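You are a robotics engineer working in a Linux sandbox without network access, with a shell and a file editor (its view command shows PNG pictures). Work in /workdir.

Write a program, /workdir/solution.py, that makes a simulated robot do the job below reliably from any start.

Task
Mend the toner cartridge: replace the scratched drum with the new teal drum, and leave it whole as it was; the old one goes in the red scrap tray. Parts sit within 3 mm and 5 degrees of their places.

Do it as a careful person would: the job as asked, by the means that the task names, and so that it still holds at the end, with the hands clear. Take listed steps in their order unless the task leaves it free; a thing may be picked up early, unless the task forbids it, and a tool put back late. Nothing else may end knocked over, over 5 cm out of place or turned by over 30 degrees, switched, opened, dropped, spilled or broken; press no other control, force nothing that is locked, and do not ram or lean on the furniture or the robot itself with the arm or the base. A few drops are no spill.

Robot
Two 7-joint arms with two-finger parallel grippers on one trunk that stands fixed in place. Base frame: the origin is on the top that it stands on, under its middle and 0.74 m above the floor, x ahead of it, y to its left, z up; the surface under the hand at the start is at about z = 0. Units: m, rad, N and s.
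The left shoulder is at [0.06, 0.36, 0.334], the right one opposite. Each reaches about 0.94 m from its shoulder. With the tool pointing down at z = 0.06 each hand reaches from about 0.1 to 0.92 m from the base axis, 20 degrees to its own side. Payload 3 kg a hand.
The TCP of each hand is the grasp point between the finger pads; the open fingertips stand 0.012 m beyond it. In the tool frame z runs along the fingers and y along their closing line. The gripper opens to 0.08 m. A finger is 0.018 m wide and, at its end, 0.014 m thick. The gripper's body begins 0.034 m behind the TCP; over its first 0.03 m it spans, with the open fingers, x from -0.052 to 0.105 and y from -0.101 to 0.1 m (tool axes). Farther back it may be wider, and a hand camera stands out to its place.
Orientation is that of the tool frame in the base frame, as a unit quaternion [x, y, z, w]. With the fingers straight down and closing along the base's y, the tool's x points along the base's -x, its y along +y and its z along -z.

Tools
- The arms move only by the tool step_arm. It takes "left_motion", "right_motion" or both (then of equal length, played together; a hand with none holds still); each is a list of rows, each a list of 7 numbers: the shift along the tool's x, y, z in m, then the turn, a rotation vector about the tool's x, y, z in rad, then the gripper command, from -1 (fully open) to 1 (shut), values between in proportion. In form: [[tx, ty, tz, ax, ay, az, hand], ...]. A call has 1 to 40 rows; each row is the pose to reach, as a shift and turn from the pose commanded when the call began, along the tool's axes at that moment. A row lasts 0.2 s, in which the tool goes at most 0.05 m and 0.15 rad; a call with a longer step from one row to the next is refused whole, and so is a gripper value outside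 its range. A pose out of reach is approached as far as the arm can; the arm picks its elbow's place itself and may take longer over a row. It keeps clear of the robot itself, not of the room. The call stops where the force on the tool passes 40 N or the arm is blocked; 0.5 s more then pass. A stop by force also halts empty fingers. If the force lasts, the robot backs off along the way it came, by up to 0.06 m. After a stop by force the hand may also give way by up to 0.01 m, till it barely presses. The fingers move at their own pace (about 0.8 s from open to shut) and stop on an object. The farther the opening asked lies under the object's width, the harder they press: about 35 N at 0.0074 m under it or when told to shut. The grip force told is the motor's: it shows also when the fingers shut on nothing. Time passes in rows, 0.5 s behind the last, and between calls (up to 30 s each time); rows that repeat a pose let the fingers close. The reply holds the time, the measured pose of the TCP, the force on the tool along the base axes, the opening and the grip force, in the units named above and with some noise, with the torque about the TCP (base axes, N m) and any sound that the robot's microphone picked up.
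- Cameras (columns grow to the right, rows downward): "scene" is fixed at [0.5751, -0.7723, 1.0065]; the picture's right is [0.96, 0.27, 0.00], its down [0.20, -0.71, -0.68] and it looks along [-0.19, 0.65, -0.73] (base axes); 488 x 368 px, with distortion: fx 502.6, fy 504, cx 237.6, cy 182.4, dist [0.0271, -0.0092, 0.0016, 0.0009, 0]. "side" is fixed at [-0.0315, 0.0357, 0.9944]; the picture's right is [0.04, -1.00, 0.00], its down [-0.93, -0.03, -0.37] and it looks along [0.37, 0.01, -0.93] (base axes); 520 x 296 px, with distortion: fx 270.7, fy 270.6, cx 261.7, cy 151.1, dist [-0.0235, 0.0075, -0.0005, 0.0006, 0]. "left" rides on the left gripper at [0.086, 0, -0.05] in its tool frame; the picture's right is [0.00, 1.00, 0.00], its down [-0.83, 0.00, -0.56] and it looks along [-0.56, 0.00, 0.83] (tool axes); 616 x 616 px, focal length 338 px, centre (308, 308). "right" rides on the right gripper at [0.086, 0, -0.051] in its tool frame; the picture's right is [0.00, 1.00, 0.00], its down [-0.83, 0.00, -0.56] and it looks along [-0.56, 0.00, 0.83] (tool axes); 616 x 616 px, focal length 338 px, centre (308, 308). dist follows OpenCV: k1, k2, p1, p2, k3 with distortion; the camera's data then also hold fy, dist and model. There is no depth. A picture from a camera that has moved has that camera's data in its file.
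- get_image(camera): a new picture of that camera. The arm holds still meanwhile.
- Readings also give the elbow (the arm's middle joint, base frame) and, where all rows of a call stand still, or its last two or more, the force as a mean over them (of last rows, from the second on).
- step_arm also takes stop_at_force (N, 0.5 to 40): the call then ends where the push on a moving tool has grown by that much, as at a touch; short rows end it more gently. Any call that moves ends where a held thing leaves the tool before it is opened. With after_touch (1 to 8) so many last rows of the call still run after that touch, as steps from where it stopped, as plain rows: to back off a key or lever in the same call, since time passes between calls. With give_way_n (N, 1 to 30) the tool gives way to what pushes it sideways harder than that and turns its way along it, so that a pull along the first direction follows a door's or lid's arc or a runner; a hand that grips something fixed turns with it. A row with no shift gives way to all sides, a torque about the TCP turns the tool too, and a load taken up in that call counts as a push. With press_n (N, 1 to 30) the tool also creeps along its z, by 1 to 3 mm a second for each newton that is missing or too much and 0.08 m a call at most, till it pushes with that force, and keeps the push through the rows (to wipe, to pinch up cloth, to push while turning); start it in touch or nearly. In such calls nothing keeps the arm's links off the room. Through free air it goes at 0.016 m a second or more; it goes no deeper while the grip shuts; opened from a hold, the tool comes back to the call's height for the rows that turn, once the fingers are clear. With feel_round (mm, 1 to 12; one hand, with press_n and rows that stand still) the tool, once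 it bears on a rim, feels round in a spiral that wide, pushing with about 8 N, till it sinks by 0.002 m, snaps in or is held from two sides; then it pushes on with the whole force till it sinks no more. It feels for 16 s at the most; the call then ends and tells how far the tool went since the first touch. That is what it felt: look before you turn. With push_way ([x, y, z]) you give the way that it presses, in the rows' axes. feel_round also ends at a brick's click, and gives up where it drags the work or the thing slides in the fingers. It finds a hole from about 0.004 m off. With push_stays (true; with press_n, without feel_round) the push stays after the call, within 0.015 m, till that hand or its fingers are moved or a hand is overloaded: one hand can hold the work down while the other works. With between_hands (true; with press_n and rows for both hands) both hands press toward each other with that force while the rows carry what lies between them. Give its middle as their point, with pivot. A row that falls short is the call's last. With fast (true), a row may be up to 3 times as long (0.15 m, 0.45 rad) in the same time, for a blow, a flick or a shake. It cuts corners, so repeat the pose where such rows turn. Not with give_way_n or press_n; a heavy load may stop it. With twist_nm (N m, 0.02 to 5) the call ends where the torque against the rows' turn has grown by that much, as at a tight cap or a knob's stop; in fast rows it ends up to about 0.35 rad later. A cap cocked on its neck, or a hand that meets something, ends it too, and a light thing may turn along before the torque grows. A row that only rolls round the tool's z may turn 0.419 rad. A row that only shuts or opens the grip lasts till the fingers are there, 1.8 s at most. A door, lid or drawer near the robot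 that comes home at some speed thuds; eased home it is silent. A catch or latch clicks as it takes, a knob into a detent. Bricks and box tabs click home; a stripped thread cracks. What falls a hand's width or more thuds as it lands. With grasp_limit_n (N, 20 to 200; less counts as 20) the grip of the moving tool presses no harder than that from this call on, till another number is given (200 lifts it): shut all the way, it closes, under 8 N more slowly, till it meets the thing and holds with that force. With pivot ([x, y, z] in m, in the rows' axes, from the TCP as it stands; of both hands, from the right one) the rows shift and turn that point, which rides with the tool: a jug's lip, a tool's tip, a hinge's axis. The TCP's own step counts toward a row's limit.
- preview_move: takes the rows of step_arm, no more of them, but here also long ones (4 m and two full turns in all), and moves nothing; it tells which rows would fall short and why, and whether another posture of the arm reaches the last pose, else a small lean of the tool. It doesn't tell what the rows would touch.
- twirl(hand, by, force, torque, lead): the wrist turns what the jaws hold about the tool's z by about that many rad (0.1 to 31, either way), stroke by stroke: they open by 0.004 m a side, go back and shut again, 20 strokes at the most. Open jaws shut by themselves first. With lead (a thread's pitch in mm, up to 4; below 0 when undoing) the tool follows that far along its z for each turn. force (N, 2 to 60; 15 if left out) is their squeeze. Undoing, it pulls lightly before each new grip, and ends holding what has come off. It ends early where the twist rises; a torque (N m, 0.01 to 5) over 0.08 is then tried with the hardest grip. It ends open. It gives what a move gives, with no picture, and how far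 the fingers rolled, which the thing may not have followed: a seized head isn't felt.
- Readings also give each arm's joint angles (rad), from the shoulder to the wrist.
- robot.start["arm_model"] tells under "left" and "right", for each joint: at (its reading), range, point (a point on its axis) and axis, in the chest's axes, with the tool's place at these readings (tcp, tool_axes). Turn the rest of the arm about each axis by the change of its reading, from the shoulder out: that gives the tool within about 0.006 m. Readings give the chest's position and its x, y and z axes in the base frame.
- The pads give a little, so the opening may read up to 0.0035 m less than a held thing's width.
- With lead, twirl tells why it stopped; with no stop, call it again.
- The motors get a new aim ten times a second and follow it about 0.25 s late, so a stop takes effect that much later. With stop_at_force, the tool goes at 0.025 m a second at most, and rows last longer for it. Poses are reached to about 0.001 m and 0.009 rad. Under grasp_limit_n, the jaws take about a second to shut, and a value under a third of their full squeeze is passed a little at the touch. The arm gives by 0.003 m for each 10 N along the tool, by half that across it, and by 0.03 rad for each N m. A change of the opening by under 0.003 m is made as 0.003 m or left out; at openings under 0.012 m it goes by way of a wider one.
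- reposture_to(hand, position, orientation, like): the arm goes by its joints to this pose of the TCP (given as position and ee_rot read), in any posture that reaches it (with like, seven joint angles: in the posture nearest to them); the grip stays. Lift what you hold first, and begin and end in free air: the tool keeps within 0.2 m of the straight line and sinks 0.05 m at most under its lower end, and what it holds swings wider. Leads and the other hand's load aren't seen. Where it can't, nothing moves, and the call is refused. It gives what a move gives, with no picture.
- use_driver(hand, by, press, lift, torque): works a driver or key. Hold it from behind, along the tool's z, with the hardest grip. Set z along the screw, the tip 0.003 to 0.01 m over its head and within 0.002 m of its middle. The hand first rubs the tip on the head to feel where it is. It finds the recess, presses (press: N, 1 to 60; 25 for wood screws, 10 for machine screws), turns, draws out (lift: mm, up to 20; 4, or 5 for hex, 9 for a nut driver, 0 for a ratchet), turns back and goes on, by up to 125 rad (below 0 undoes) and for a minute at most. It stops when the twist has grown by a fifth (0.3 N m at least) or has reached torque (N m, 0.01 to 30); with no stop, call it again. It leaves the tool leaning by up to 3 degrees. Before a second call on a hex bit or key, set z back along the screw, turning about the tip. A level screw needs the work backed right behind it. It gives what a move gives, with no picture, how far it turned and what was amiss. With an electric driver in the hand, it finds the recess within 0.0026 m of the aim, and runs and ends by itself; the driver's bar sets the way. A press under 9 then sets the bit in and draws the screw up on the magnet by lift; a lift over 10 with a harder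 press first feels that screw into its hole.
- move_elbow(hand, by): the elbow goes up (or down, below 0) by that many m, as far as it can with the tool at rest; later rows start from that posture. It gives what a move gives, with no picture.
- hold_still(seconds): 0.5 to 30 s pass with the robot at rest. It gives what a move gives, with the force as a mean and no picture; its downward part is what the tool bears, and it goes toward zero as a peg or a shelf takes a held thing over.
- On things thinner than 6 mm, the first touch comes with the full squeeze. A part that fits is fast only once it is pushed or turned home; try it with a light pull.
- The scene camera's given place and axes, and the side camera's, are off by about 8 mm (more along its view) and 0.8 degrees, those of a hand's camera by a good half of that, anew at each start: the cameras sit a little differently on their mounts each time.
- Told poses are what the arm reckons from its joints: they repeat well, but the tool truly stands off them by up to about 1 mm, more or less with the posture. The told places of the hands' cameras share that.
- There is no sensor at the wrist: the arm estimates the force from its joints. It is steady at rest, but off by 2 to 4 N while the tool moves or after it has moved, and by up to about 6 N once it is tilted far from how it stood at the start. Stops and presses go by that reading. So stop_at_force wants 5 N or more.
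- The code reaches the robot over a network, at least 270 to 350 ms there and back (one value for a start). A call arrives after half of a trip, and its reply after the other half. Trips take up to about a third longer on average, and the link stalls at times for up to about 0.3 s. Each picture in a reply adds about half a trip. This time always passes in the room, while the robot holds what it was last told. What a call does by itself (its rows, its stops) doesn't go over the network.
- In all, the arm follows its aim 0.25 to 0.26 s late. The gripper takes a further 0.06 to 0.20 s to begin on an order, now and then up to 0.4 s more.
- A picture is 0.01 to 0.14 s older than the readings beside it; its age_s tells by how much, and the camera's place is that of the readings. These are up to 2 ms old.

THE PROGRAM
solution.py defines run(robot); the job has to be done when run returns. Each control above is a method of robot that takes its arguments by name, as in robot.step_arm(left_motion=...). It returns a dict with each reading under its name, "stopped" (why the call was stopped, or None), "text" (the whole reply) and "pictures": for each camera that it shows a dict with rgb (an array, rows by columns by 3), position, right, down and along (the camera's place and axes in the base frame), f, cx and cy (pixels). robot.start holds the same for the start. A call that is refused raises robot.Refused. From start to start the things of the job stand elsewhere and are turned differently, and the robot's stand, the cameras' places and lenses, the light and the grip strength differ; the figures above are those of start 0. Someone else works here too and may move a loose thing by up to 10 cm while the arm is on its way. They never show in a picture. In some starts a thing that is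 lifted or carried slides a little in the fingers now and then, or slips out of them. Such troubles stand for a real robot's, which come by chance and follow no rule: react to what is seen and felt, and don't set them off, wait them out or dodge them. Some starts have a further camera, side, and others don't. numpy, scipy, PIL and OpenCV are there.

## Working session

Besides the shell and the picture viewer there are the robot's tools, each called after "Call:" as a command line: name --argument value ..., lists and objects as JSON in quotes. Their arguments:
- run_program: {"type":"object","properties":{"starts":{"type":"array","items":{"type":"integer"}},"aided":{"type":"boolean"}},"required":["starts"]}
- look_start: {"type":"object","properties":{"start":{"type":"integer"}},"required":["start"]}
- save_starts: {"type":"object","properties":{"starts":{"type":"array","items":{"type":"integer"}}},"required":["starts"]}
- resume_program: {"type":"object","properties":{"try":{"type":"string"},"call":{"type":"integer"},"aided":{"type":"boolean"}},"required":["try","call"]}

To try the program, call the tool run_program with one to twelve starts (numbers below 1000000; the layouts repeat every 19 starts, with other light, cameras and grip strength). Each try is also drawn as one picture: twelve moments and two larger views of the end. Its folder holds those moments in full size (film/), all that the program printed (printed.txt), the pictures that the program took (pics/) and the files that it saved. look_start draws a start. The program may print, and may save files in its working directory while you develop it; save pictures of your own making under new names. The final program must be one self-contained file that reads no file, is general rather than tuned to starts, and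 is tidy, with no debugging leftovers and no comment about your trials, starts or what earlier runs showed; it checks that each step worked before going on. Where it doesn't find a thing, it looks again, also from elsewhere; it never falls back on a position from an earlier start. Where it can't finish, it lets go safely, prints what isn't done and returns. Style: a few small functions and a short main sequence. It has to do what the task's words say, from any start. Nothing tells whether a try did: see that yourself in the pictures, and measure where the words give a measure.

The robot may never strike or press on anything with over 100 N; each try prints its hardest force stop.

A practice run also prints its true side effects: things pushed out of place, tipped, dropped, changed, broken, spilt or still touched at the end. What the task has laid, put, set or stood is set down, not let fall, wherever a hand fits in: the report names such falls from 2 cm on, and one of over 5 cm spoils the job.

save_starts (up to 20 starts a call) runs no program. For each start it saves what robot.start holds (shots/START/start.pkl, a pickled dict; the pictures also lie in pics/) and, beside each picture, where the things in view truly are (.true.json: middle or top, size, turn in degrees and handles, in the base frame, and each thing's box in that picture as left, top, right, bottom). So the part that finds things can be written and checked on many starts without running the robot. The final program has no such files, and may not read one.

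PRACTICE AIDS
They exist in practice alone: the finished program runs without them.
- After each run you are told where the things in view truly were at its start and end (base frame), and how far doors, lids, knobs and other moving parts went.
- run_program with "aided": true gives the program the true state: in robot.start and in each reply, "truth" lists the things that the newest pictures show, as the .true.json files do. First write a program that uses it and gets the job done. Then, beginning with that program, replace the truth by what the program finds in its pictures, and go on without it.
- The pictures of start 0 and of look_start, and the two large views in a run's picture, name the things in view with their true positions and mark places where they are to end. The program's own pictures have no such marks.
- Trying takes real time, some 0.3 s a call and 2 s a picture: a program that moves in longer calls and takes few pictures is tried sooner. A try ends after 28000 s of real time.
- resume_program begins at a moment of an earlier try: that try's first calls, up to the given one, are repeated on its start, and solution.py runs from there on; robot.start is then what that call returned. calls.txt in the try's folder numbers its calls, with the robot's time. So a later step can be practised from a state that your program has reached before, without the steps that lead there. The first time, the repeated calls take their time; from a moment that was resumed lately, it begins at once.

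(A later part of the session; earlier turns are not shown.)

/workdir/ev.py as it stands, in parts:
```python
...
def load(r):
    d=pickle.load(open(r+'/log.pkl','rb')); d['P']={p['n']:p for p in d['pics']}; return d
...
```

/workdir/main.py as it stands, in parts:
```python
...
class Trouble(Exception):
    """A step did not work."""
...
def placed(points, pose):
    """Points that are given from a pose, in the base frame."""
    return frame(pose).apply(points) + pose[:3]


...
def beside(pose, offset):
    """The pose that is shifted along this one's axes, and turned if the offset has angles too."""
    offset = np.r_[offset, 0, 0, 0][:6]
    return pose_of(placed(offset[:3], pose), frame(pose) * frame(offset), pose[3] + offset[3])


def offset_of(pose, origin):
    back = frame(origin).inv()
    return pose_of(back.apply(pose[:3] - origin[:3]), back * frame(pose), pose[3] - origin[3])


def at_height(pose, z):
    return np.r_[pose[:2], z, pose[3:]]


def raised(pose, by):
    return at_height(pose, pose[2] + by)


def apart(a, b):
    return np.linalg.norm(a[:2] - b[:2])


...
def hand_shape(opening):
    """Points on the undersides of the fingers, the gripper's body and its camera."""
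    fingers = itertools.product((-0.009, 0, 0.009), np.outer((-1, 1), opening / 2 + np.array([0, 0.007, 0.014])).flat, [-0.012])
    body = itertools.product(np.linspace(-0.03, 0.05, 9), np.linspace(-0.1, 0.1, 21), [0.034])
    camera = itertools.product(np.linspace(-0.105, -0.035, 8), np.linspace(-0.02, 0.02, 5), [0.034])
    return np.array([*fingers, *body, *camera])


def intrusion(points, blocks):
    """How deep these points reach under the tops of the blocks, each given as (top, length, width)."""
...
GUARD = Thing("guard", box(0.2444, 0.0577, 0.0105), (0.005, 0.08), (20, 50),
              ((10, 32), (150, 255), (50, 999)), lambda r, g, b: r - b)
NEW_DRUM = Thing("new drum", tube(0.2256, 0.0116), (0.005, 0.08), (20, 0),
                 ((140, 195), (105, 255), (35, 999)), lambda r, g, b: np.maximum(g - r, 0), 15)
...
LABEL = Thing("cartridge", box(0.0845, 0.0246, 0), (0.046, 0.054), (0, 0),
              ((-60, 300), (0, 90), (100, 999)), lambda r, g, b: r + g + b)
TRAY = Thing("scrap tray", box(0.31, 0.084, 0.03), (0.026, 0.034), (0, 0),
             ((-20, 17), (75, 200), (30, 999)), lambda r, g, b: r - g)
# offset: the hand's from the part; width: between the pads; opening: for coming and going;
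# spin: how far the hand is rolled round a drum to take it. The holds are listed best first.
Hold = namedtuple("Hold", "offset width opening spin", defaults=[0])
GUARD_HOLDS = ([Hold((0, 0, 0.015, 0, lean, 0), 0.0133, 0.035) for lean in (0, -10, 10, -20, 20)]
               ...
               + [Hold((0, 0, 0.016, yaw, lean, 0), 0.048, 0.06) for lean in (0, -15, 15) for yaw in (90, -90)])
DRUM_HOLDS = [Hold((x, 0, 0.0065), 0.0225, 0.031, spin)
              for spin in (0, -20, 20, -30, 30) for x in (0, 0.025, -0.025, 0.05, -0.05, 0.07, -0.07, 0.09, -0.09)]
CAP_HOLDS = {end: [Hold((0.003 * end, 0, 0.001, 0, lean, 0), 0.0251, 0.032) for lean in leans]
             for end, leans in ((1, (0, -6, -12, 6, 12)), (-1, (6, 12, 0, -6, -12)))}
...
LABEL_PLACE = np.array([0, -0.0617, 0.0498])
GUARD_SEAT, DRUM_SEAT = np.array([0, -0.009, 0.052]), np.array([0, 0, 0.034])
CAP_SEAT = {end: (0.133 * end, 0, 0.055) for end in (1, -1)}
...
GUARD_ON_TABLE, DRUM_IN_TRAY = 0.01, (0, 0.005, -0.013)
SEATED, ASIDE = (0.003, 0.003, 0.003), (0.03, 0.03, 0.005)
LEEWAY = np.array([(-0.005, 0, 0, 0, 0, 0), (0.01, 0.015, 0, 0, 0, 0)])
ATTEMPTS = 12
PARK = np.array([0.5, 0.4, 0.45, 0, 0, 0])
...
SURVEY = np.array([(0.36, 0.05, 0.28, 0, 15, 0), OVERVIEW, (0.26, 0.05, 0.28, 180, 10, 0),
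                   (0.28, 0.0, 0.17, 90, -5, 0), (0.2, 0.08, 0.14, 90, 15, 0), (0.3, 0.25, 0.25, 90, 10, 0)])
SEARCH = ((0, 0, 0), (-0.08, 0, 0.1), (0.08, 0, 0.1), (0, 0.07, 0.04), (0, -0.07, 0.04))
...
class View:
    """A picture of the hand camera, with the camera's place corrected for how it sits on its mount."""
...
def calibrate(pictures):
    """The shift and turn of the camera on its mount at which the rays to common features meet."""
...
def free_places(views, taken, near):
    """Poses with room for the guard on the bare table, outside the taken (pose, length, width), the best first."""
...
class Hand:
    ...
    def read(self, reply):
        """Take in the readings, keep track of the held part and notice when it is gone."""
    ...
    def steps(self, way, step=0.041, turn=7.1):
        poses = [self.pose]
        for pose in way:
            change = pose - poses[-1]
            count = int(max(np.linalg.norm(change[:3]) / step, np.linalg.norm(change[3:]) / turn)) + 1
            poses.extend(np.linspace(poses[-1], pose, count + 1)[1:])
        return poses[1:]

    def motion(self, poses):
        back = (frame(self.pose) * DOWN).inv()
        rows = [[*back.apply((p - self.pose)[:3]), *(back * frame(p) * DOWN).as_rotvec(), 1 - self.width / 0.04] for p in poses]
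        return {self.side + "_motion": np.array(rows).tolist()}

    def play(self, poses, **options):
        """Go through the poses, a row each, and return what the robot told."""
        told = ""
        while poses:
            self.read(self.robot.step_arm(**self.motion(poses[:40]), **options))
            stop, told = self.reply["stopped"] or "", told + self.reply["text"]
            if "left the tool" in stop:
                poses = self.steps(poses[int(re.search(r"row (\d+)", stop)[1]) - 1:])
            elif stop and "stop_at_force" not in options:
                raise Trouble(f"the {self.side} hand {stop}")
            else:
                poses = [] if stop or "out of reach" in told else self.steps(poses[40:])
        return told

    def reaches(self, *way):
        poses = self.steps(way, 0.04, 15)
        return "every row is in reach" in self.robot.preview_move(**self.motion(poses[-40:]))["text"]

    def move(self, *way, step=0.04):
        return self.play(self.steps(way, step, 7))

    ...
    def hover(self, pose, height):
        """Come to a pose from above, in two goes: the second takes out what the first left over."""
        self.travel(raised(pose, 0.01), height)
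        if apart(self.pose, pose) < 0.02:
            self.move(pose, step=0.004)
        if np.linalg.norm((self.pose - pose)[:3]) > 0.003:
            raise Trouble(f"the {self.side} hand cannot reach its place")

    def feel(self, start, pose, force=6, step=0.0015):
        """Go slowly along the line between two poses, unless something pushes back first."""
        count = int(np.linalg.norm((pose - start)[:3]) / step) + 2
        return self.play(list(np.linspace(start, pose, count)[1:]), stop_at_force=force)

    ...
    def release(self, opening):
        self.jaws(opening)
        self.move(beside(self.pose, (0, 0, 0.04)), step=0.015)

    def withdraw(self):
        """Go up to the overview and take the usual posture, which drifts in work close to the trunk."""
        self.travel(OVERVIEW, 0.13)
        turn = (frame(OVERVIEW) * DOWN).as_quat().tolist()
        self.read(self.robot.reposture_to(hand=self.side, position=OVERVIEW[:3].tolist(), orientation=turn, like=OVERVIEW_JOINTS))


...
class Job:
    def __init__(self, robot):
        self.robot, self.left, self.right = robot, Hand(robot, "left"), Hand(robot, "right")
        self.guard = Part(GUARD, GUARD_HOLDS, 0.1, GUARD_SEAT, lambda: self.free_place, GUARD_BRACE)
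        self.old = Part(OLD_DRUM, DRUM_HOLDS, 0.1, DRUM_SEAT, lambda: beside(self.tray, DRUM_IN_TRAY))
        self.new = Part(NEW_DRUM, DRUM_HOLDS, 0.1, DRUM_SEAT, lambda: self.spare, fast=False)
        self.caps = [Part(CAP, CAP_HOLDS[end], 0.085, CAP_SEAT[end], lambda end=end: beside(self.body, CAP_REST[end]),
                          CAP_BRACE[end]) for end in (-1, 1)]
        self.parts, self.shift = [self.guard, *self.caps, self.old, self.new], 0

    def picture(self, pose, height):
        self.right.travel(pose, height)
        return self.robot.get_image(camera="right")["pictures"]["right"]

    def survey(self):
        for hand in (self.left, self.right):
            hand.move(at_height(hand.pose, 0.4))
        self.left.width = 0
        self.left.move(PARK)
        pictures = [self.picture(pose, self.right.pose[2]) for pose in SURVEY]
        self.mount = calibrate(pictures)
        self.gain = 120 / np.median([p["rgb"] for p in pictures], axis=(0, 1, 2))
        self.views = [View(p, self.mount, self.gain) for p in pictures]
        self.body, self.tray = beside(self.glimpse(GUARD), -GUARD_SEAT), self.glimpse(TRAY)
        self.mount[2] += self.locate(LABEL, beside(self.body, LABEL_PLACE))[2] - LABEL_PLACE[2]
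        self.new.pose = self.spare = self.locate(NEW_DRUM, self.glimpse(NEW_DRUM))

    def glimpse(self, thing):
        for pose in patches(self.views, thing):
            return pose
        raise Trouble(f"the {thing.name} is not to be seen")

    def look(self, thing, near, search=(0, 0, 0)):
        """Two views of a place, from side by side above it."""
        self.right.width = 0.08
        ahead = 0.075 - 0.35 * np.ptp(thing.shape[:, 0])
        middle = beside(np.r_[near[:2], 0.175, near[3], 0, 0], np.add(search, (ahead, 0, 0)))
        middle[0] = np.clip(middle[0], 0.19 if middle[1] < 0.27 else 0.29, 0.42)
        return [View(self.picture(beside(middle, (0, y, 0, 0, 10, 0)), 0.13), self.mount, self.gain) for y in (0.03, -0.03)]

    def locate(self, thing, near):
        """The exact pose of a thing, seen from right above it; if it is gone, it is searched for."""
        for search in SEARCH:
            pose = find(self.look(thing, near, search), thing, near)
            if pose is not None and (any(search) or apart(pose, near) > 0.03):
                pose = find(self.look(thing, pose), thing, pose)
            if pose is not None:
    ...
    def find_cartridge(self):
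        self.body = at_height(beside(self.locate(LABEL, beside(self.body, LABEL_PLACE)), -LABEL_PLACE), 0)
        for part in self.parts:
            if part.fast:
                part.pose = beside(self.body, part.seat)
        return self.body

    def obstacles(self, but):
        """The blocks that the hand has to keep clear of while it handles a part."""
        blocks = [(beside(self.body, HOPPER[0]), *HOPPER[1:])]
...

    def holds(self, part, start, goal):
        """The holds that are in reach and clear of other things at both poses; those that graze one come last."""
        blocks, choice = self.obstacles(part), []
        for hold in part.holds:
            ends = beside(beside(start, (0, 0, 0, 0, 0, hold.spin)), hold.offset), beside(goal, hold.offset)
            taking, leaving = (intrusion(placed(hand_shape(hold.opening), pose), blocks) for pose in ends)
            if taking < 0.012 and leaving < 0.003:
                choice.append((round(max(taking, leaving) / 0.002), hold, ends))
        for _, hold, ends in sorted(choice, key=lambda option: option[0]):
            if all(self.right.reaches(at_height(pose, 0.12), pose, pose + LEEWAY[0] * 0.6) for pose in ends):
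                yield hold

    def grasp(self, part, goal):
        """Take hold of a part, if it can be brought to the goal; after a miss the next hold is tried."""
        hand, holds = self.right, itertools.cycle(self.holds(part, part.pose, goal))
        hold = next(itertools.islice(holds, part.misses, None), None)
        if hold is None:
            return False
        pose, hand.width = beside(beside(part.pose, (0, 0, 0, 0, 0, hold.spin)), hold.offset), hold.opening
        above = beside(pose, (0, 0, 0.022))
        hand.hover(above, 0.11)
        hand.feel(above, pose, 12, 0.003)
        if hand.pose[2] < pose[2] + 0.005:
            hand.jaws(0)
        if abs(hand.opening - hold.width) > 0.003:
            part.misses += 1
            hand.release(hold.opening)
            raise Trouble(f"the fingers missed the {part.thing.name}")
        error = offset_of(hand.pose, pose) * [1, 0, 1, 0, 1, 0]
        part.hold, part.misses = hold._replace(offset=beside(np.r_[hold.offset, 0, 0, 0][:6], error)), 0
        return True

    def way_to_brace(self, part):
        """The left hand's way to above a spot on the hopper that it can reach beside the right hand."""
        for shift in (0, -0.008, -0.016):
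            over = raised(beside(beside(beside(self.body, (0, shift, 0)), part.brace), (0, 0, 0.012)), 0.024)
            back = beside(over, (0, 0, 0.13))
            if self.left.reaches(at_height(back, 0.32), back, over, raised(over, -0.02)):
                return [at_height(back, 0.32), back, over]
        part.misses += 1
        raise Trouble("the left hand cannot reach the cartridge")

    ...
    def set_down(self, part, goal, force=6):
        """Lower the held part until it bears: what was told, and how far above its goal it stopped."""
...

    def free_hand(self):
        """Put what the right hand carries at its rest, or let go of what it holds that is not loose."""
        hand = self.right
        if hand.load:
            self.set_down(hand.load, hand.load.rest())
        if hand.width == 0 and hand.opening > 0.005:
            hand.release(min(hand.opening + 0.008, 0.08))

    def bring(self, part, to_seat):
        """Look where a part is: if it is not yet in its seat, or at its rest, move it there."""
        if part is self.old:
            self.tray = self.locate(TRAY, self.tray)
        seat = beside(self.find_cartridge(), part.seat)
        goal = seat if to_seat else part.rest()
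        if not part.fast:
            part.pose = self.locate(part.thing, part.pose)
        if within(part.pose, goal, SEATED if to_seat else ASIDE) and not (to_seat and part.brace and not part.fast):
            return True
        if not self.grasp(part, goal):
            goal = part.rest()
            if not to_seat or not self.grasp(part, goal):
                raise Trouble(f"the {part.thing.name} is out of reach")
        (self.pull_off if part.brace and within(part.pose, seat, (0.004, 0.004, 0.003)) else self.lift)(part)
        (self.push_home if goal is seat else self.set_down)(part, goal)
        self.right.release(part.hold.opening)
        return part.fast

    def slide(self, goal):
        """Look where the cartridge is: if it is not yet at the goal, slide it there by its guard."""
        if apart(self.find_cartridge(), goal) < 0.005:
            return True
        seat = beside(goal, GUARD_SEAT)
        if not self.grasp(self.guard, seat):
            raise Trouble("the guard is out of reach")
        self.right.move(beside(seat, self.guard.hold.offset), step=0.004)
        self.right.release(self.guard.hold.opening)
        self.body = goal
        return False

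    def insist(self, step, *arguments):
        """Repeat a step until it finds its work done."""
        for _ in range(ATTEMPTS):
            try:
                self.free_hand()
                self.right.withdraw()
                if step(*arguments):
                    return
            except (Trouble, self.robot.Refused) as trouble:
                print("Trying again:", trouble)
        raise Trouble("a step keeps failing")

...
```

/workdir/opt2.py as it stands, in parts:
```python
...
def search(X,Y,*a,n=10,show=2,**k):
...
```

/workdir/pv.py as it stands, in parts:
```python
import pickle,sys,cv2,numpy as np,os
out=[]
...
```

```bash
cd /workdir && cat > ph2.py <<'E'
import pickle,glob,sys,re,numpy as np
np.set_printoptions(precision=1,suppress=True,linewidth=200)
for r in sorted(sum([glob.glob(f'runs/{a}_start*') for a in sys.argv[1:]],[])):
    try: d=pickle.load(open(r+'/log.pkl','rb'))
    except: continue
    B=None
    for i,e in enumerate(d['log']):
        for t in e.get('truth') or []:
            if t['name'].startswith('refilled'): B=t
        if 'push_home' in e['stack'] and e['stack'].endswith('feel') and e['opts'].get('stop_at_force',0)>20 and .024<e['right_opening']<.03 and e['right_position'][1]<B['centre'][1]-.1:
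            p=np.array(e['right_position'])
            def cap(e): return min((t for t in e['truth'] if t['name']=='bearing cap'),key=lambda t:np.linalg.norm(t['centre'][:2]-p[:2]))
            c=cap(e); c0=cap(d['log'][i-1])
            m=re.search(r'row (\d+)',e['stopped'] or '')
            print(r[5:],e['n'],'row',m and m[1],'snap' if 'snap' in e['text'] else 'NO  ','cap-seat',(np.array(c['centre'])-B['centre']-[-.029,-.133,.021])*1e3,'yaw',round(c['yaw']-B['yaw'],1),'tilt',c.get('tilt'),'hand-cap',(p-c['centre'])*1e3,'before',(np.array(d['log'][i-1]['right_position'])-c0['centre'])*1e3,'o',e['right_opening'])
E
python3 ph2.py 033 035
```

```text
033_start0 234 row 17 snap cap-seat [ 1.  0. -0.] yaw 0.0 tilt 0 hand-cap [-0.4 -2.8  9.8] before [-0.3 -2.9  9.6] o 0.0251
033_start1 274 row 15 NO   cap-seat [1. 1. 2.] yaw 0.0 tilt 0 hand-cap [-0.3 -4.   6.3] before [ 0.4 -3.1  7.4] o 0.0253
033_start1 277 row 16 NO   cap-seat [0. 2. 5.] yaw 0.0 tilt 0 hand-cap [ 0.6 -3.9  6.3] before [-0.1 -3.4  7.1] o 0.0253
033_start1 280 row None NO   cap-seat [ 0. -3. 18.] yaw 1.0 tilt 0 hand-cap [-0.1 -3.2  6.9] before [ 0.1 -2.9  6.5] o 0.0253
033_start1 305 row 17 snap cap-seat [ 1.  0. -0.] yaw -1.0 tilt 0 hand-cap [ 0.1 -4.3  8.7] before [-0.5 -3.7  8.2] o 0.0253
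033_start12 233 row 18 snap cap-seat [0. 0. 1.] yaw 0.0 tilt 0 hand-cap [ 0.3 -3.2  9.1] before [ 0.9 -3.7  9.3] o 0.0252
033_start13 286 row 17 snap cap-seat [ 0.  0. -0.] yaw 0.0 tilt 0 hand-cap [ 0.2 -2.4 10.7] before [ 0.1 -2.3 10.3] o 0.0253
033_start14 233 row 19 snap cap-seat [ 2. -1.  1.] yaw 0.0 tilt 0 hand-cap [-0.5 -2.6  8. ] before [-0.5 -2.9  8.9] o 0.0253
033_start17 262 row 19 snap cap-seat [ 1.  0. -0.] yaw 0.0 tilt 0 hand-cap [ 0.  -3.6  9.6] before [-0.4 -3.6  9.2] o 0.0251
033_start18 235 row 17 snap cap-seat [ 0.  0. -0.] yaw 0.0 tilt 0 hand-cap [-0.4 -2.8  9.6] before [-0.7 -3.1  8.9] o 0.0252
033_start2 233 row 18 snap cap-seat [ 0.  1. -0.] yaw 0.0 tilt 0 hand-cap [-1.  -4.1 10.8] before [-0.9 -3.4 10.3] o 0.025
033_start3 308 row 17 snap cap-seat [-1.  0. -0.] yaw 1.0 tilt 0 hand-cap [-0.2 -3.4  9.8] before [-0.4 -3.2  8.8] o 0.0252
033_start7 234 row 18 snap cap-seat [ 1.  0. -0.] yaw 0.0 tilt 0 hand-cap [-0.3 -3.2 10.3] before [ 0.  -2.8  9.6] o 0.0252
035_start1 322 row 14 snap cap-seat [0. 0. 1.] yaw 0.0 tilt 0 hand-cap [-0.3 -4.8  8.6] before [-0.2 -4.8  9. ] o 0.0253
035_start10 264 row 19 snap cap-seat [ 1.  0. -0.] yaw 0.0 tilt 0 hand-cap [ 0.  -3.4  9.9] before [-0.1 -3.   9.7] o 0.0252
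035_start12 245 row 13 snap cap-seat [ 1.  0. -0.] yaw 0.0 tilt 0 hand-cap [-0.3 -4.  10.9] before [-0.1 -3.3 10.7] o 0.0252
035_start13 244 row 17 NO   cap-seat [1. 1. 1.] yaw 0.0 tilt 0 hand-cap [-0.3 -2.3  8.6] before [-0.6 -2.5  7.6] o 0.0255
035_start13 247 row 16 NO   cap-seat [1. 2. 5.] yaw 0.0 tilt 0 hand-cap [-0.4 -1.7  7.8] before [ 0.  -2.   7.9] o 0.0255
035_start13 250 row 18 NO   cap-seat [0. 0. 1.] yaw 0.0 tilt 0 hand-cap [ 0.4 -2.1  8.4] before [ 0.  -2.   7.6] o 0.0255
035_start13 275 row 17 snap cap-seat [1. 0. 1.] yaw 0.0 tilt 0 hand-cap [ 0.  -2.1  8.1] before [ 0.4 -1.7  8.9] o 0.0255
035_start5 264 row 17 snap cap-seat [ 0.  0. -0.] yaw 0.0 tilt 0 hand-cap [-0.2 -2.3  9.3] before [ 0.7 -2.3  8.5] o 0.0252
035_start6 289 row 13 snap cap-seat [ 1.  0. -0.] yaw 0.0 tilt 0 hand-cap [-0.6 -3.4 10.2] before [ 0.1 -2.4  9.6] o 0.025
035_start7 253 row 17 snap cap-seat [ 1.  0. -0.] yaw 0.0 tilt 0 hand-cap [-0.2 -3.8 10.7] before [-0.4 -3.5 10.5] o 0.0252
```

```bash
cd /workdir && cp main.py main_v4.py && python3 - <<'E'
s=open('main.py').read()
def rep(a,b):
    global s
    assert s.count(a)==1,(s.count(a),a)
    s=s.replace(a,b)
rep('''    body = itertools.product(np.linspace(-0.03, 0.05, 9), np.linspace(-0.1, 0.1, 21), [0.034])
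''','''    body = itertools.product(np.linspace(-0.03, 0.05, 9), np.linspace(-0.11, 0.11, 23), [0.034, 0.06, 0.09])
''')
rep('"""Points on the undersides of the fingers, the gripper\'s body and its camera."""','"""Points of the fingertips, the gripper\'s body and its camera."""')
rep("Hold((0.003 * end, 0, 0.001, 0, lean, 0)","Hold((0.003 * end, 0, 0.002, 0, lean, 0)")
rep("SEATED, ASIDE = (0.003, 0.003, 0.003), (0.03, 0.03, 0.005)","SEATED, ASIDE = (0.003, 0.003, 0.003), (0.03, 0.036, 0.006)")
a=s.index('    def play(self, poses'); b=s.index('    def reaches(')
s=s[:a]+'''    def play(self, poses, **options):
        """Go through the poses, a row each, and return what the robot told; a row that falls a little short is passed."""
        told = ""
        while poses:
            self.read(self.robot.step_arm(**self.motion(poses[:40]), **options))
            stop, told = self.reply["stopped"] or "", told + self.reply["text"]
            short = re.search(r"row (\\d+): [^)]*short by ([\\d.]+) m", self.reply["text"])
            if "left the tool" in stop:
                done = int(re.search(r"row (\\d+)", stop)[1]) - 1
            elif stop and "stop_at_force" not in options:
                raise Trouble(f"the {self.side} hand {stop}")
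            elif stop or (short and float(short[2]) > 0.004):
                break
            else:
                done = int(short[1]) if short else 40
            poses = self.steps(poses[done:])
        return told

'''+s[b:]
rep("if taking < 0.012 and leaving < 0.003:","if taking < 0.008 and leaving < 0.003:")
rep('''    def way_to_brace(self, part):''','''    def drag_out(self, drum):
        """Drag a drum along its axis under the fingertips, out of a gap that is too narrow to grip it in."""
        hand, blocks = self.right, self.obstacles(drum)
        strokes = [[beside(drum.pose, (x, y, 0.0235)) for x in (-0.06, -0.01, 0.04)] for y in (0, 0.004, -0.004, 0.007, -0.007)]
        start, _, end = min(strokes, key=lambda way: max(0, *(intrusion(placed(hand_shape(0.002), p), blocks) for p in way)))
        hand.width = 0
        hand.hover(raised(start, 0.018), 0.11)
        hand.feel(raised(start, 0.018), raised(start, -0.008))
        hand.play(hand.steps([hand.pose + end - start], 0.005), press_n=8)
        hand.move(raised(hand.pose, 0.04))
        drum.pose, drum.misses = drum.pose + end - start, 0

    def way_to_brace(self, part):''')
rep('''        if not self.grasp(part, goal):
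            goal = part.rest()
            if not to_seat or not self.grasp(part, goal):
                raise Trouble(f"the {part.thing.name} is out of reach")
''','''        if not self.grasp(part, goal):
            goal = part.rest()
            if not to_seat or not self.grasp(part, goal):
                if not part.brace and part.pose[2] < 0.025:
                    self.drag_out(part)
                raise Trouble(f"the {part.thing.name} lies where it cannot be gripped")
''')
open('main.py','w').write(s)
E
cat > drop.py <<'E'

# ---- practice hook: lets go of a drum at a chosen place
def _DROP(s, st, k):
    if 'set_down>hover>travel' not in st or 'right_motion' not in k or getattr(s.jobs[0], '_done', 0): return k
    j = s.jobs[0]; name, dx = _PLAN[0] if len(_PLAN) == 1 else _PLAN[int(abs(s.start['right_position'][1]) * 1e4) % len(_PLAN)]
    if j.right.load is None or j.right.load.thing.name != name: return k
    j._done = 1; h = j.right; print('DROP', name, dx)
    over = np.r_[j.body[0] + dx, h.pose[1], 0.1, h.pose[3:]]
    rows = h.motion(h.steps([at_height(h.pose, 0.1), over], 0.04))['right_motion']
    return {'right_motion': rows + [rows[-1][:6] + [-0.1]] * 5 + [rows[-1][:6] + [1]] * 6}
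E
(cat main.py dev.py drop.py; echo "_FALLBACK=False; _PLAN=[('old drum',0.185)]") > solution.py; python3 tg.py
```

```text
guard off 14 [((0, 0, 0.015, 0, 0, 0), 0), ((0, 0, 0.015, 0, -10, 0), 0), ((0, 0, 0.015, 0, 10, 0), 0)]
cap off 5 [((-0.003, 0, 0.002, 0, 6, 0), 0), ((-0.003, 0, 0.002, 0, 12, 0), 0), ((-0.003, 0, 0.002, 0, 0, 0), 0)]
cap off 5 [((0.003, 0, 0.002, 0, 0, 0), 0), ((0.003, 0, 0.002, 0, -6, 0), 0), ((0.003, 0, 0.002, 0, -12, 0), 0)]
old drum off 31 [((0, 0, 0.0065), 0), ((0.025, 0, 0.0065), 0), ((-0.025, 0, 0.0065), 0)]
new -0.025 18 [((0.025, 0, 0.0065), 0), ((0.05, 0, 0.0065), 0), ((0.07, 0, 0.0065), 0)]
new 0.0 18 [((0, 0, 0.0065), 0), ((0.025, 0, 0.0065), 0), ((0.05, 0, 0.0065), 0)]
new 0.1 18 [((-0.025, 0, 0.0065), 0), ((-0.05, 0, 0.0065), 0), ((-0.07, 0, 0.0065), 0)]
new 0.116 19 [((-0.05, 0, 0.0065), 0), ((0.07, 0, 0.0065), 0), ((-0.07, 0, 0.0065), 0)]
new in cavity 14 [((-0.025, 0, 0.0065), -30), ((-0.05, 0, 0.0065), -30), ((-0.07, 0, 0.0065), -30)]
new behind 0 []
new drum on 0 []
cap on 5 [((0.003, 0, 0.002, 0, 0, 0), 0), ((0.003, 0, 0.002, 0, -6, 0), 0), ((0.003, 0, 0.002, 0, -12, 0), 0)]
cap on 5 [((-0.003, 0, 0.002, 0, 6, 0), 0), ((-0.003, 0, 0.002, 0, 12, 0), 0), ((-0.003, 0, 0.002, 0, 0, 0), 0)]
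guard on 9 [((0, 0, 0.015, 0, 0, 0), 0), ((0, 0, 0.015, 0, -10, 0), 0), ((0, 0, 0.015, 0, 10, 0), 0)]
fetch 14 [((0, 0, 0.015, 0, 0, 0), 0), ((0, 0, 0.015, 0, -10, 0), 0), ((0, 0, 0.015, 0, 10, 0), 0)]
```

Call:
run_program --starts '[7,2]' --aided true

```text
start 7: the program ran to its end; ended at 585 s after 349 calls; force stops 1, the hardest at 40 N; side effects: none; picture: runs/036_start7/film.png
truly, at the start (base frame, m): new teal drum middle [0.338, 0.066, 0.026], turned -87.0 degrees; bearing cap middle [0.198, 0.173, 0.046], turned -90.0 degrees; bearing cap middle [0.198, -0.093, 0.046], turned -90.0 degrees; drum guard middle [0.207, 0.04, 0.057], turned -90.0 degrees; scratched drum middle [0.198, 0.04, 0.034], turned -90.0 degrees; tray top [0.438, 0.04, 0.004], turned -90.0 degrees; cartridge leaflet middle [0.596, 0.048, 0.133], turned -91.0 degrees; red scrap tray middle [0.438, 0.04, 0.015], turned -90.0 degrees; key chart middle [0.529, -0.41, 0.133], turned -90.0 degrees; six key cap middle [0.334, -0.208, 0.014], turned -90.0 degrees; lock key cap middle [0.334, -0.25, 0.014], turned -90.0 degrees; drum cradle middle [0.338, 0.066, 0.012], turned -87.0 degrees; zero key cap middle [0.292, -0.2, 0.014], turned -90.0 degrees; point key cap middle [0.334, -0.292, 0.014], turned -90.0 degrees; minus key cap middle [0.292, -0.25, 0.014], turned -90.0 degrees; key drying rack middle [0.296, -0.25, 0.007], turned -90.0 degrees
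truly, at the end (base frame, m): new teal drum middle [0.195, 0.041, 0.034], turned -90.0 degrees; bearing cap middle [0.196, 0.173, 0.046], turned -90.0 degrees; bearing cap middle [0.194, -0.093, 0.046], turned -90.0 degrees; drum guard middle [0.204, 0.04, 0.057], turned -90.0 degrees; scratched drum middle [0.438, 0.042, 0.017], turned -90.0 degrees; tray top [0.443, 0.04, 0.004], turned -90.0 degrees; refilled toner cartridge middle [0.224, 0.04, 0.025], turned -90.0 degrees; drum cradle middle [0.324, 0.155, 0.012], turned -76.0 degrees; red scrap tray middle [0.443, 0.04, 0.015], turned -90.0 degrees; cartridge leaflet middle [0.599, 0.047, 0.133], turned -91.0 degrees; zero key cap middle [0.292, -0.2, 0.014], turned -90.0 degrees; back key cap middle [0.25, -0.208, 0.014], turned -90.0 degrees; six key cap middle [0.334, -0.208, 0.014], turned -90.0 degrees; minus key cap middle [0.292, -0.25, 0.014], turned -90.0 degrees; eight key cap middle [0.25, -0.25, 0.014], turned -90.0 degrees; lock key cap middle [0.334, -0.25, 0.014], turned -90.0 degrees
DROP old drum 0.185
Trying again: the old drum slipped out of the fingers
vision 175 old drum [-0.1 -0.8  3.3 -0. ]
Trying again: the right hand stopped in row 9 (right hand): the force on the tool passed its limit at 40 N (the readings are from after the stop); the commanded pose is now the measured one
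vision 193 old drum [-0.2  0.   3.1  0.2]
vision 197 old drum [-0.  -0.5  3.3  0.2]
Trying again: the old drum lies where it cannot be gripped
vision 252 new drum [-1.6  5.1 -0.7 -0.2]

start 2: the program ran to its end; ended at 535 s after 334 calls; force stops 0; side effects: none; picture: runs/036_start2/film.png
truly, at the start (base frame, m): new teal drum middle [0.323, 0.107, 0.026], turned -90.0 degrees; bearing cap middle [0.198, 0.223, 0.046], turned -90.0 degrees; bearing cap middle [0.198, -0.043, 0.046], turned -90.0 degrees; drum guard middle [0.207, 0.09, 0.057], turned -90.0 degrees; scratched drum middle [0.198, 0.09, 0.034], turned -90.0 degrees; tray top [0.438, 0.09, 0.004], turned -90.0 degrees; cartridge leaflet middle [0.61, 0.09, 0.133], turned -90.0 degrees; red scrap tray middle [0.438, 0.09, 0.015], turned -90.0 degrees; key chart middle [0.529, -0.36, 0.133], turned -90.0 degrees; six key cap middle [0.334, -0.158, 0.014], turned -90.0 degrees; lock key cap middle [0.334, -0.2, 0.014], turned -90.0 degrees; zero key cap middle [0.292, -0.15, 0.014], turned -90.0 degrees; drum cradle middle [0.323, 0.107, 0.012], turned -90.0 degrees; key drying rack middle [0.296, -0.2, 0.007], turned -90.0 degrees; back key cap middle [0.25, -0.158, 0.014], turned -90.0 degrees; eight key cap middle [0.25, -0.2, 0.014], turned -90.0 degrees
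truly, at the end (base frame, m): new teal drum middle [0.198, 0.09, 0.034], turned -90.0 degrees; bearing cap middle [0.198, 0.222, 0.046], turned -90.0 degrees; bearing cap middle [0.197, -0.044, 0.046], turned -90.0 degrees; drum guard middle [0.206, 0.089, 0.057], turned -90.0 degrees; scratched drum middle [0.434, 0.09, 0.017], turned -90.0 degrees; tray top [0.439, 0.09, 0.004], turned -90.0 degrees; refilled toner cartridge middle [0.226, 0.089, 0.025], turned -90.0 degrees; drum cradle middle [0.315, 0.181, 0.012], turned -83.0 degrees; red scrap tray middle [0.439, 0.09, 0.015], turned -90.0 degrees; zero key cap middle [0.292, -0.15, 0.014], turned -90.0 degrees; back key cap middle [0.25, -0.158, 0.014], turned -90.0 degrees; six key cap middle [0.334, -0.158, 0.014], turned -90.0 degrees; cartridge leaflet middle [0.61, 0.09, 0.133], turned -90.0 degrees; minus key cap middle [0.292, -0.2, 0.014], turned -90.0 degrees; eight key cap middle [0.25, -0.2, 0.014], turned -90.0 degrees; lock key cap middle [0.334, -0.2, 0.014], turned -90.0 degrees
DROP old drum 0.185
Trying again: the old drum slipped out of the fingers
Trying again: the old drum lies where it cannot be gripped
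Trying again: the fingers missed the old drum
vision 241 new drum [-0.7  4.3 -1.5 -0.1]
```

```bash
cd /workdir && python3 lg.py runs/036_start7 150 260 | grep -v withdra | cut -c1-230; python3 lg.py runs/036_start2 150 230 | grep -v withdra | cut -c1-230; S=500 python3 pv.py 3 036_start7:174,175,192,193,208,209
```

```text
154 bring>grasp>holds>reaches OK
155 bring>grasp>holds>reaches OK
156 261s bring>grasp>hover>travel>move R [196.   39.5  72.2] e[ 0.3  0.7 -0.3] o30.9 F[0 0 1] 
157 262s bring>grasp>hover>move R [195.5  39.   62.1] e[-0.2  0.2 -0.4] o30.9 F[0 0 2] 
158 265s bring>grasp>feel R [195.7  38.6  40.7] e[ 0.  -0.2  0.2] o30.9 F[0 0 1] 
159 267s bring>grasp>jaws R [195.8  38.5  40.8] e[ 0.1 -0.1  0.1] o22.4 F[-1 -1  2]  C[258. -60.  59.] -90/0
160 269s bring>lift>move R [196.   38.   65.7] e[ 0.2 -0.5 -0.1] o22.4 F[ 0 -1  0]  O[196.  39.  59.] -90/15
161 274s bring>set_dow>hover>travel>move R [380.7  38.4 100.2] e[0.  0.4 0.2] o0.0 F[0 1 1]  O[383.  41.  13.] -91/15 T[440.  40.  15.] -91/0
176 297s bring>drag_ou>hover>travel>move R [378.5 -19.1  69.3] e[0.6 0.2 0.4] o0.0 F[0 0 0] 
177 298s bring>drag_ou>hover>move R [377.2 -20.1  58.3] e[-0.7 -0.8 -0.6] o0.0 F[0 0 1] 
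178 303s bring>drag_ou>feel R [378.3 -18.8  37.4] e[0.4 0.5 4.5] o0.0 F[0 0 3] STOP in row 18 
179 305s bring>drag_ou R [379.8  16.2  37.7] e[ -0.3 -65.    2.1] o3.1 F[ 1 -1  4] STOP in row 9 ( N[338.  69.  26.] -86/0 O[383.  74.  13.] -91/18 T[442.  40.  15.] -91/0 K[338.  69.  12.] -86/0
198 333s bring>drag_ou>hover>travel>move R [379.1  13.9  68.7] e[-0.  -0.1 -0.2] o0.0 F[-1  0  2] 
199 335s bring>drag_ou>hover>move R [379.4  14.   58.9] e[0.3 0.  0. ] o0.0 F[ 0 -1  2] 
200 339s bring>drag_ou>feel R [379.7  14.3  37.5] e[0.6 0.3 4.6] o0.0 F[-1  0  2] STOP in row 18 
201 344s bring>drag_ou R [380.6 113.1  37.3] e[-0.5 -1.2  1.6] o0.0 F[-1 -6 10]  N[324. 155.  26.] -76/0 O[382. 168.  13.] -88/14 K[324. 155.  12.] -76/0 T[443.  40.  15.] -90/0
202 346s bring>drag_ou>move R [380.2 113.3  74.1] e[-0.4  0.2 -3.2] o0.0 F[0 0 1]  O[381. 168.  13.] -88/15
217 bring>grasp>holds>reaches OK
218 bring>grasp>holds>reaches OK
219 370s bring>grasp>hover>travel>move R [379.3 216.6  52.4] e[ 0.6  0.2 -0.7] o30.6 F[-1  0  2] 
220 371s bring>grasp>hover>move R [378.5 216.   43.7] e[-0.2 -0.4  0.6] o30.6 F[-1  2  2] 
221 374s bring>grasp>feel R [378.5 216.7  21. ] e[-0.2  0.3 -0.1] o30.6 F[0 0 1] 
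222 376s bring>grasp>jaws R [378.5 216.7  21.1] e[0.  0.  0.1] o22.4 F[-1  1  2]  O[381. 168.  13.] -87/15
223 378s bring>lift>move R [378.6 216.6  46. ] e[ 0.1 -0.1 -0.1] o22.4 F[-1  0  1]  O[381. 167.  38.] -87/15
224 380s bring>set_dow>hover>travel>move R [437.4  89.5  51.7] e[-1.  -0.6  0.3] o22.4 F[-1  0  1]  O[437.  40.  44.] -91/15
225 382s bring>set_dow>hover>move R [438.5  90.1  41.2] e[ 0.1  0.  -0.2] o22.4 F[0 0 1]  O[438.  41.  33.] -91/15
226 385s bring>set_dow>feel R [438.1  90.8  26. ] e[-0.3  0.7  9. ] o22.4 F[-2  0  1] STOP in row 13  O[438.  42.  18.] -90/15
227 387s bring>release>jaws R [438.7  90.3  26.2] e[ 0.6 -0.5  0.2] o31.3 F[0 0 2]  O[438.  42.  17.] -90/15
228 389s bring>release>move R [438.4  90.3  66. ] e[-0.5  0.3 -0.2] o31.3 F[-1 -1  1] 
257 bring>grasp>holds>reaches OK
258 bring>grasp>holds>reaches OK
259 430s bring>grasp>hover>travel>move R [323.3 156.   65.5] e[-0.3  1.3 -0.1] o30.9 F[0 0 2] 
260 431s bring>grasp>hover>move R [323.5 153.8  55.7] e[-0.1 -0.9  0.1] o30.9 F[0 0 2] 
164 272s bring>drag_ou>hover>travel>move R [358.6  30.1  65.1] e[0.2 0.  0. ] o0.0 F[1 0 0] 
165 273s bring>drag_ou>hover>move R [358.   30.1  54.9] e[-0.4  0.  -0.2] o0.0 F[ 0 -1 -1] 
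166 277s bring>drag_ou>feel R [359.5  30.4  37.4] e[1.1 0.3 8.3] o0.0 F[ 0 -1 -1] STOP in row 15  O[362.  91.  13.] -91/75
167 282s bring>drag_ou R [361.3 129.5  37.6] e[ 0.1 -0.9  0.2] o0.0 F[ 2 -5  8]  N[314. 181.  26.] -83/0 O[360. 188.  13.] -88/74 K[314. 181.  12.] -83/0
168 283s bring>drag_ou>move R [360.5 129.7  74.1] e[-0.8  0.2 -3.5] o0.0 F[2 1 2] 
183 bring>grasp>holds>reaches OK
184 bring>grasp>holds>reaches OK
185 305s bring>grasp>hover>travel>move R [356.5 257.2  52.8] e[-0.3  0.2  1. ] o31.4 F[0 0 0] 
186 307s bring>grasp>hover>move R [357.8 257.   41.5] e[ 1.   0.  -0.3] o31.4 F[ 1  2 -1] 
187 308s bring>grasp>feel R [356.1 257.6  35.8] e[-0.7  0.6 16. ] o31.6 F[ 1  1 -1] STOP in row 5 (
188 310s bring>grasp>release>jaws R [356.3 257.5  35.8] e[ 0.2 -0.1  0. ] o31.4 F[ 1  1 -1] 
189 312s bring>grasp>release>move R [356.5 257.2  75.8] e[ 0.1 -0.   0. ] o31.4 F[ 2 -1 -1] 
204 bring>grasp>holds>reaches OK
205 bring>grasp>holds>reaches OK
206 bring>grasp>holds>reaches OK
207 bring>grasp>holds>reaches OK
208 334s bring>grasp>hover>travel>move R [355.6 276.8  51. ] e[-0.6 -0.4 -0.4] o30.8 F[2 0 1] 
209 336s bring>grasp>hover>move R [356.1 277.2  41.2] e[-0.1  0.  -0.2] o30.8 F[ 1 -1  2] 
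210 338s bring>grasp>feel R [356.4 277.4  19.3] e[ 0.2  0.2 -0.1] o30.8 F[ 0  0 -1] 
211 340s bring>grasp>jaws R [356.4 277.4  19.5] e[0.  0.  0.2] o22.3 F[0 0 0] 
212 342s bring>lift>move R [357.  277.1  44.3] e[ 0.6 -0.3 -0.2] o22.3 F[ 1  0 -1]  O[360. 187.  38.] -88/75
213 344s bring>set_dow>hover>travel>move R [433.1 180.1  50.2] e[-0.3  0.3  0.6] o22.3 F[ 1 -1 -2]  O[434.  90.  44.] -90/75
214 346s bring>set_dow>hover>move R [433.8 179.4  39.8] e[ 0.4 -0.4  0.2] o22.3 F[ 0  0 -1]  O[435.  89.  33.] -90/75
215 349s bring>set_dow>feel R [433.  179.6  23.4] e[-0.4 -0.2  8.2] o22.3 F[ 1 -1 -2] STOP in row 15  O[434.  90.  17.] -90/75
216 351s bring>release>jaws R [433.  179.6  23.3] e[ 0.   0.  -0.1] o31.3 F[ 1 -1 -2] 
217 353s bring>release>move R [433.1 180.   63.4] e[-0.1  0.2  0.1] o31.3 F[ 1 -1 -2] 
```

View /workdir/view/m.png

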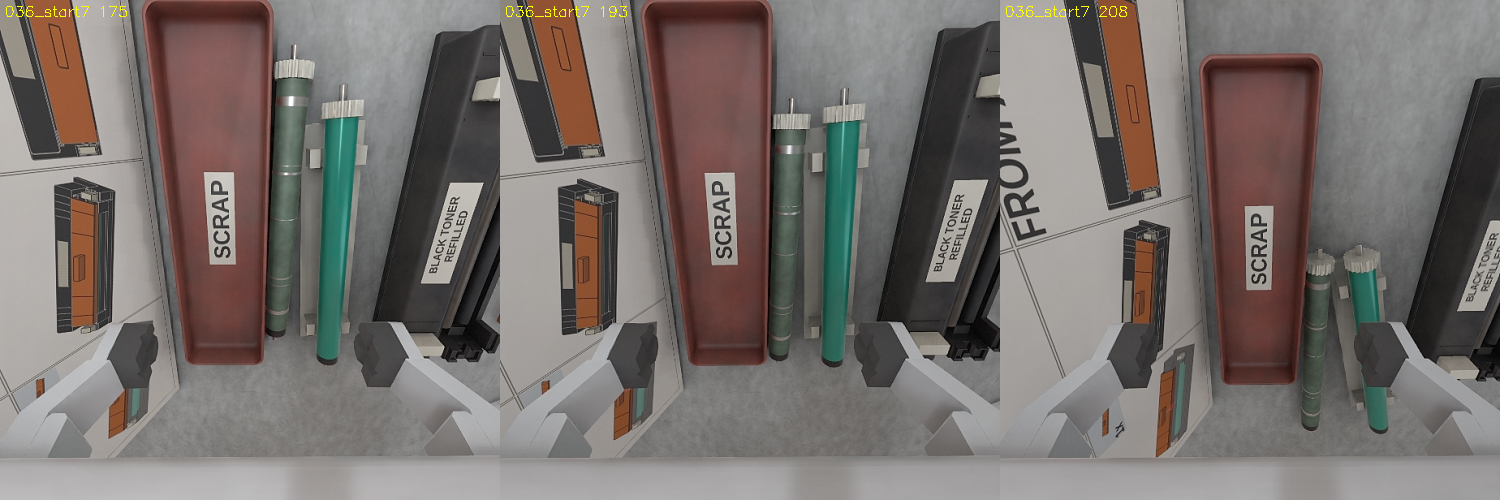

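```bash
cd /workdir && python3 - <<'E'
s=open('main.py').read()
def rep(a,b):
    global s
    assert s.count(a)==1,(s.count(a),a)
    s=s.replace(a,b)
def cut(a,b,new):
    global s
    i=s.index(a); j=s.index(b,i) if b else len(s)
    s=s[:i]+new+s[j:]
rep('''# spin: how far the hand is rolled round a drum to take it. The holds are listed best first.
Hold = namedtuple("Hold", "offset width opening spin", defaults=[0])''','''# dodge: how far the hand stands aside, or is rolled round a drum, to take it. The holds are listed best first.
Hold = namedtuple("Hold", "offset width opening dodge", defaults=[(0, 0, 0)])'''.replace('dodge','skew'))
rep('''DRUM_HOLDS = [Hold((x, 0, 0.0065), 0.0225, 0.031, spin)
              for spin in (0, -20, 20, -30, 30) for x in (0, 0.025, -0.025, 0.05, -0.05, 0.07, -0.07, 0.09, -0.09)]''',
'''DRUM_HOLDS = [Hold((x, 0, 0.0065), 0.0225, 0.031, (0, y, 0, 0, 0, roll))
              for y, roll in ((0, 0), (0.003, 0), (-0.003, 0), (0, -20), (0, 20), (0, -30), (0, 30))
              for x in (0, 0.025, -0.025, 0.05, -0.05, 0.07, -0.07, 0.09, -0.09)]''')
rep("beside(beside(start, (0, 0, 0, 0, 0, hold.spin)), hold.offset)","beside(beside(start, hold.skew), hold.offset)")
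rep("beside(beside(part.pose, (0, 0, 0, 0, 0, hold.spin)), hold.offset)","beside(beside(part.pose, hold.skew), hold.offset)")
cut("    def drag_out(","    def way_to_brace(",'''    def drag_out(self, drum, goal):
        """Drag a drum along its axis under the fingertips, out of a gap that is too narrow to grip it in."""
        hand, blocks, along = self.right, self.obstacles(drum), offset_of(drum.pose, self.body)[0]
        gear_first = any(self.holds(drum, beside(drum.pose, (-0.08 - along, 0, 0)), goal))
        by = np.clip((-0.08 if gear_first else 0.11) - along, -0.1, 0.1)
        strokes = [[beside(drum.pose, (x - 0.01, y, 0.0235)) for x in (-by / 2, 0, by / 2)] for y in (0, 0.004, -0.004, 0.007, -0.007)]
        start, _, end = min(strokes, key=lambda way: max(0, *(intrusion(placed(hand_shape(0.002), p), blocks) for p in way)))
        hand.width = 0
        hand.hover(raised(start, 0.018), 0.11)
        hand.feel(raised(start, 0.018), raised(start, -0.008))
        hand.play(hand.steps([hand.pose + end - start], 0.004), press_n=6)
        hand.move(raised(hand.pose, 0.04))
        drum.pose, drum.misses = drum.pose + end - start, 0

''')
rep("self.drag_out(part)","self.drag_out(part, goal)")
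rep("        self.parts, self.shift = [self.guard, *self.caps, self.old, self.new], 0\n",
"""        self.parts = [self.guard, *self.caps, self.old, self.new]
        self.survey_shifts = itertools.cycle(SEARCH)

    def rise(self):
        for hand in (self.left, self.right):
            hand.move(at_height(hand.pose, 0.4))
        self.left.width = 0
        self.left.move(PARK)
""")
cut("    def survey(self):","    def glimpse(",'''    def survey(self):
        """Look over the table from several places, and find the cartridge, the tray and the new drum."""
        shift = np.r_[next(self.survey_shifts), 0, 0, 0] / 2
        pictures = [self.picture(pose + shift, self.right.pose[2]) for pose in SURVEY]
        self.mount = calibrate(pictures)
        self.gain = 120 / np.median([p["rgb"] for p in pictures], axis=(0, 1, 2))
        self.views = [View(p, self.mount, self.gain) for p in pictures]
        self.body, self.tray = beside(self.glimpse(GUARD), -GUARD_SEAT), self.glimpse(TRAY)
        self.mount[2] += self.locate(LABEL, beside(self.body, LABEL_PLACE))[2] - LABEL_PLACE[2]
        self.new.pose = self.spare = self.locate(NEW_DRUM, self.glimpse(NEW_DRUM))
        self.home = self.find_cartridge()
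        self.work_place = self.within_reach(self.home)
        return True

    def within_reach(self, body):
        """The nearest pose of the cartridge at which its far cap is well in reach."""
        for shift in (0, -0.025, -0.045, -0.06):
            beyond = beside(body, np.add(CAP_SEAT[1], (shift + 0.013, 0, 0)))
            if self.right.reaches(at_height(beyond, 0.12), beyond):
                break
        return beside(body, (shift, 0, 0))

    def choose_place(self):
        """Choose a bare place on the table to lay the guard on."""
        taken = [(beside(self.body, (0, -0.028, 0)), 0.29, 0.11), (self.tray, 0.315, 0.09), (self.spare, 0.27, 0.06)]
        for self.free_place in free_places(self.views, taken, self.body):
            if all(any(self.holds(self.guard, self.free_place + shift, self.guard.pose)) for shift in LEEWAY):
                return True
        self.survey()
        raise Trouble("there is no free place for the guard")

''')
cut("    def free_hand(self):","    def bring(",'''    def free_hand(self):
        """Put what the right hand carries down, at its rest or else right below, and let go."""
        hand = self.right
        try:
            if hand.load:
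                self.set_down(hand.load, hand.load.rest())
        except Trouble:
            if hand.load:
                hand.feel(hand.pose, at_height(hand.pose, 0.013))
        if hand.width == 0 and hand.opening > 0.005:
            hand.release(min(hand.opening + 0.008, 0.08))

''')
rep('''        goal = seat if to_seat else part.rest()
        if not part.fast:
            part.pose = self.locate(part.thing, part.pose)
''','''        if not part.fast:
            part.pose = self.locate(part.thing, part.pose)
        if part is self.new and not part.hold:
            self.spare = part.pose
        goal = seat if to_seat else part.rest()
''')
rep("if apart(self.find_cartridge(), goal) < 0.005:","if apart(self.find_cartridge(), goal) < 0.01:")
cut("    def insist(",None,'''    def insist(self, step):
        """Repeat a step, each time from the overview with empty hands, until it finds its work done."""
        for _ in range(ATTEMPTS):
            try:
                self.free_hand()
                self.right.withdraw()
                if step():
                    return True
            except (Trouble, ValueError, self.robot.Refused) as trouble:
                print("Trying again:", trouble)
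        return False


def run(robot):
    job = Job(robot)
    steps = {
        "find the things": job.survey,
        "slide the cartridge into reach": lambda: job.slide(job.work_place),
        "choose a place for the guard": job.choose_place,
        "take the guard off": lambda: job.bring(job.guard, to_seat=False),
        "take the right cap off": lambda: job.bring(job.caps[0], to_seat=False),
        "take the left cap off": lambda: job.bring(job.caps[1], to_seat=False),
        "put the old drum in the scrap tray": lambda: job.bring(job.old, to_seat=False),
        "put the new drum in": lambda: job.bring(job.new, to_seat=True),
        "put the left cap on": lambda: job.bring(job.caps[1], to_seat=True),
        "put the right cap on": lambda: job.bring(job.caps[0], to_seat=True),
        "put the guard on": lambda: job.bring(job.guard, to_seat=True),
        "slide the cartridge back": lambda: job.slide(job.home),
    }
    job.rise()
    undone = list(itertools.dropwhile(lambda name: job.insist(steps[name]), steps))
    job.insist(lambda: True)
    print("Not done: " + "; ".join(undone) if undone else "The cartridge is mended.")
''')
open('main.py','w').write(s)
E
sed -i 's/h.spin/h.skew/' tg.py; python3 tg.py | cut -c1-150 | sed -n 9,11p
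(cat main.py dev.py drop.py; echo "_FALLBACK=False; _PLAN=[('old drum',0.185),('old drum',0.097),('new drum',0.097)]") | sed 's/name, dx = _PLAN.*/name, dx = _PLAN[{7:0,2:0,4:1,5:1,8:2,14:2}[_START(s)]]/' > solution.py
python3 - <<'E'
import pickle
for s in (7,2,4,5,8,14,12,6,1,9,11): print(s,pickle.load(open(f'/workdir/shots/{s}/start.pkl','rb'))['right_position'])
E
```

```text
new in cavity 14 [((-0.025, 0, 0.0065), (0, 0, 0, 0, 0, -30)), ((-0.05, 0, 0.0065), (0, 0, 0, 0, 0, -30)), ((-0.07, 0, 0.0065), (0, 0, 0, 0, 0, -30))]
new behind 0 []
new drum on 0 []
7 [0.5863, -0.0963, 0.2853]
2 [0.5585, -0.0628, 0.295]
4 [0.4691, -0.1242, 0.2539]
5 [0.4851, -0.0002, 0.2609]
8 [0.6243, -0.1222, 0.3186]
14 [0.586, -0.0751, 0.3045]
12 [0.4551, -0.1686, 0.346]
6 [0.4842, 0.0234, 0.2915]
1 [0.5532, 0.0841, 0.3324]
9 [0.5995, -0.1613, 0.3198]
11 [0.659, -0.085, 0.2989]
```

```bash
cd /workdir && sed -i 's/name, dx = _PLAN.*/name, dx = _PLAN[round(s.start["right_position"][1], 4)]/' drop.py && (cat main.py dev.py drop.py; echo "_FALLBACK=False; O,N='old drum','new drum'; _PLAN={-0.0963:(O,.185),-0.0628:(O,.185),-0.1242:(O,.097),-0.0002:(O,.097),-0.1222:(N,.097),-0.0751:(N,.097),-0.1686:(O,.185),0.0234:(N,.097),-0.1613:(N,.06),-0.085:(O,.06)}") > solution.py && python3 -c "exec(open('solution.py').read())"
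```

```text
(no output)
```

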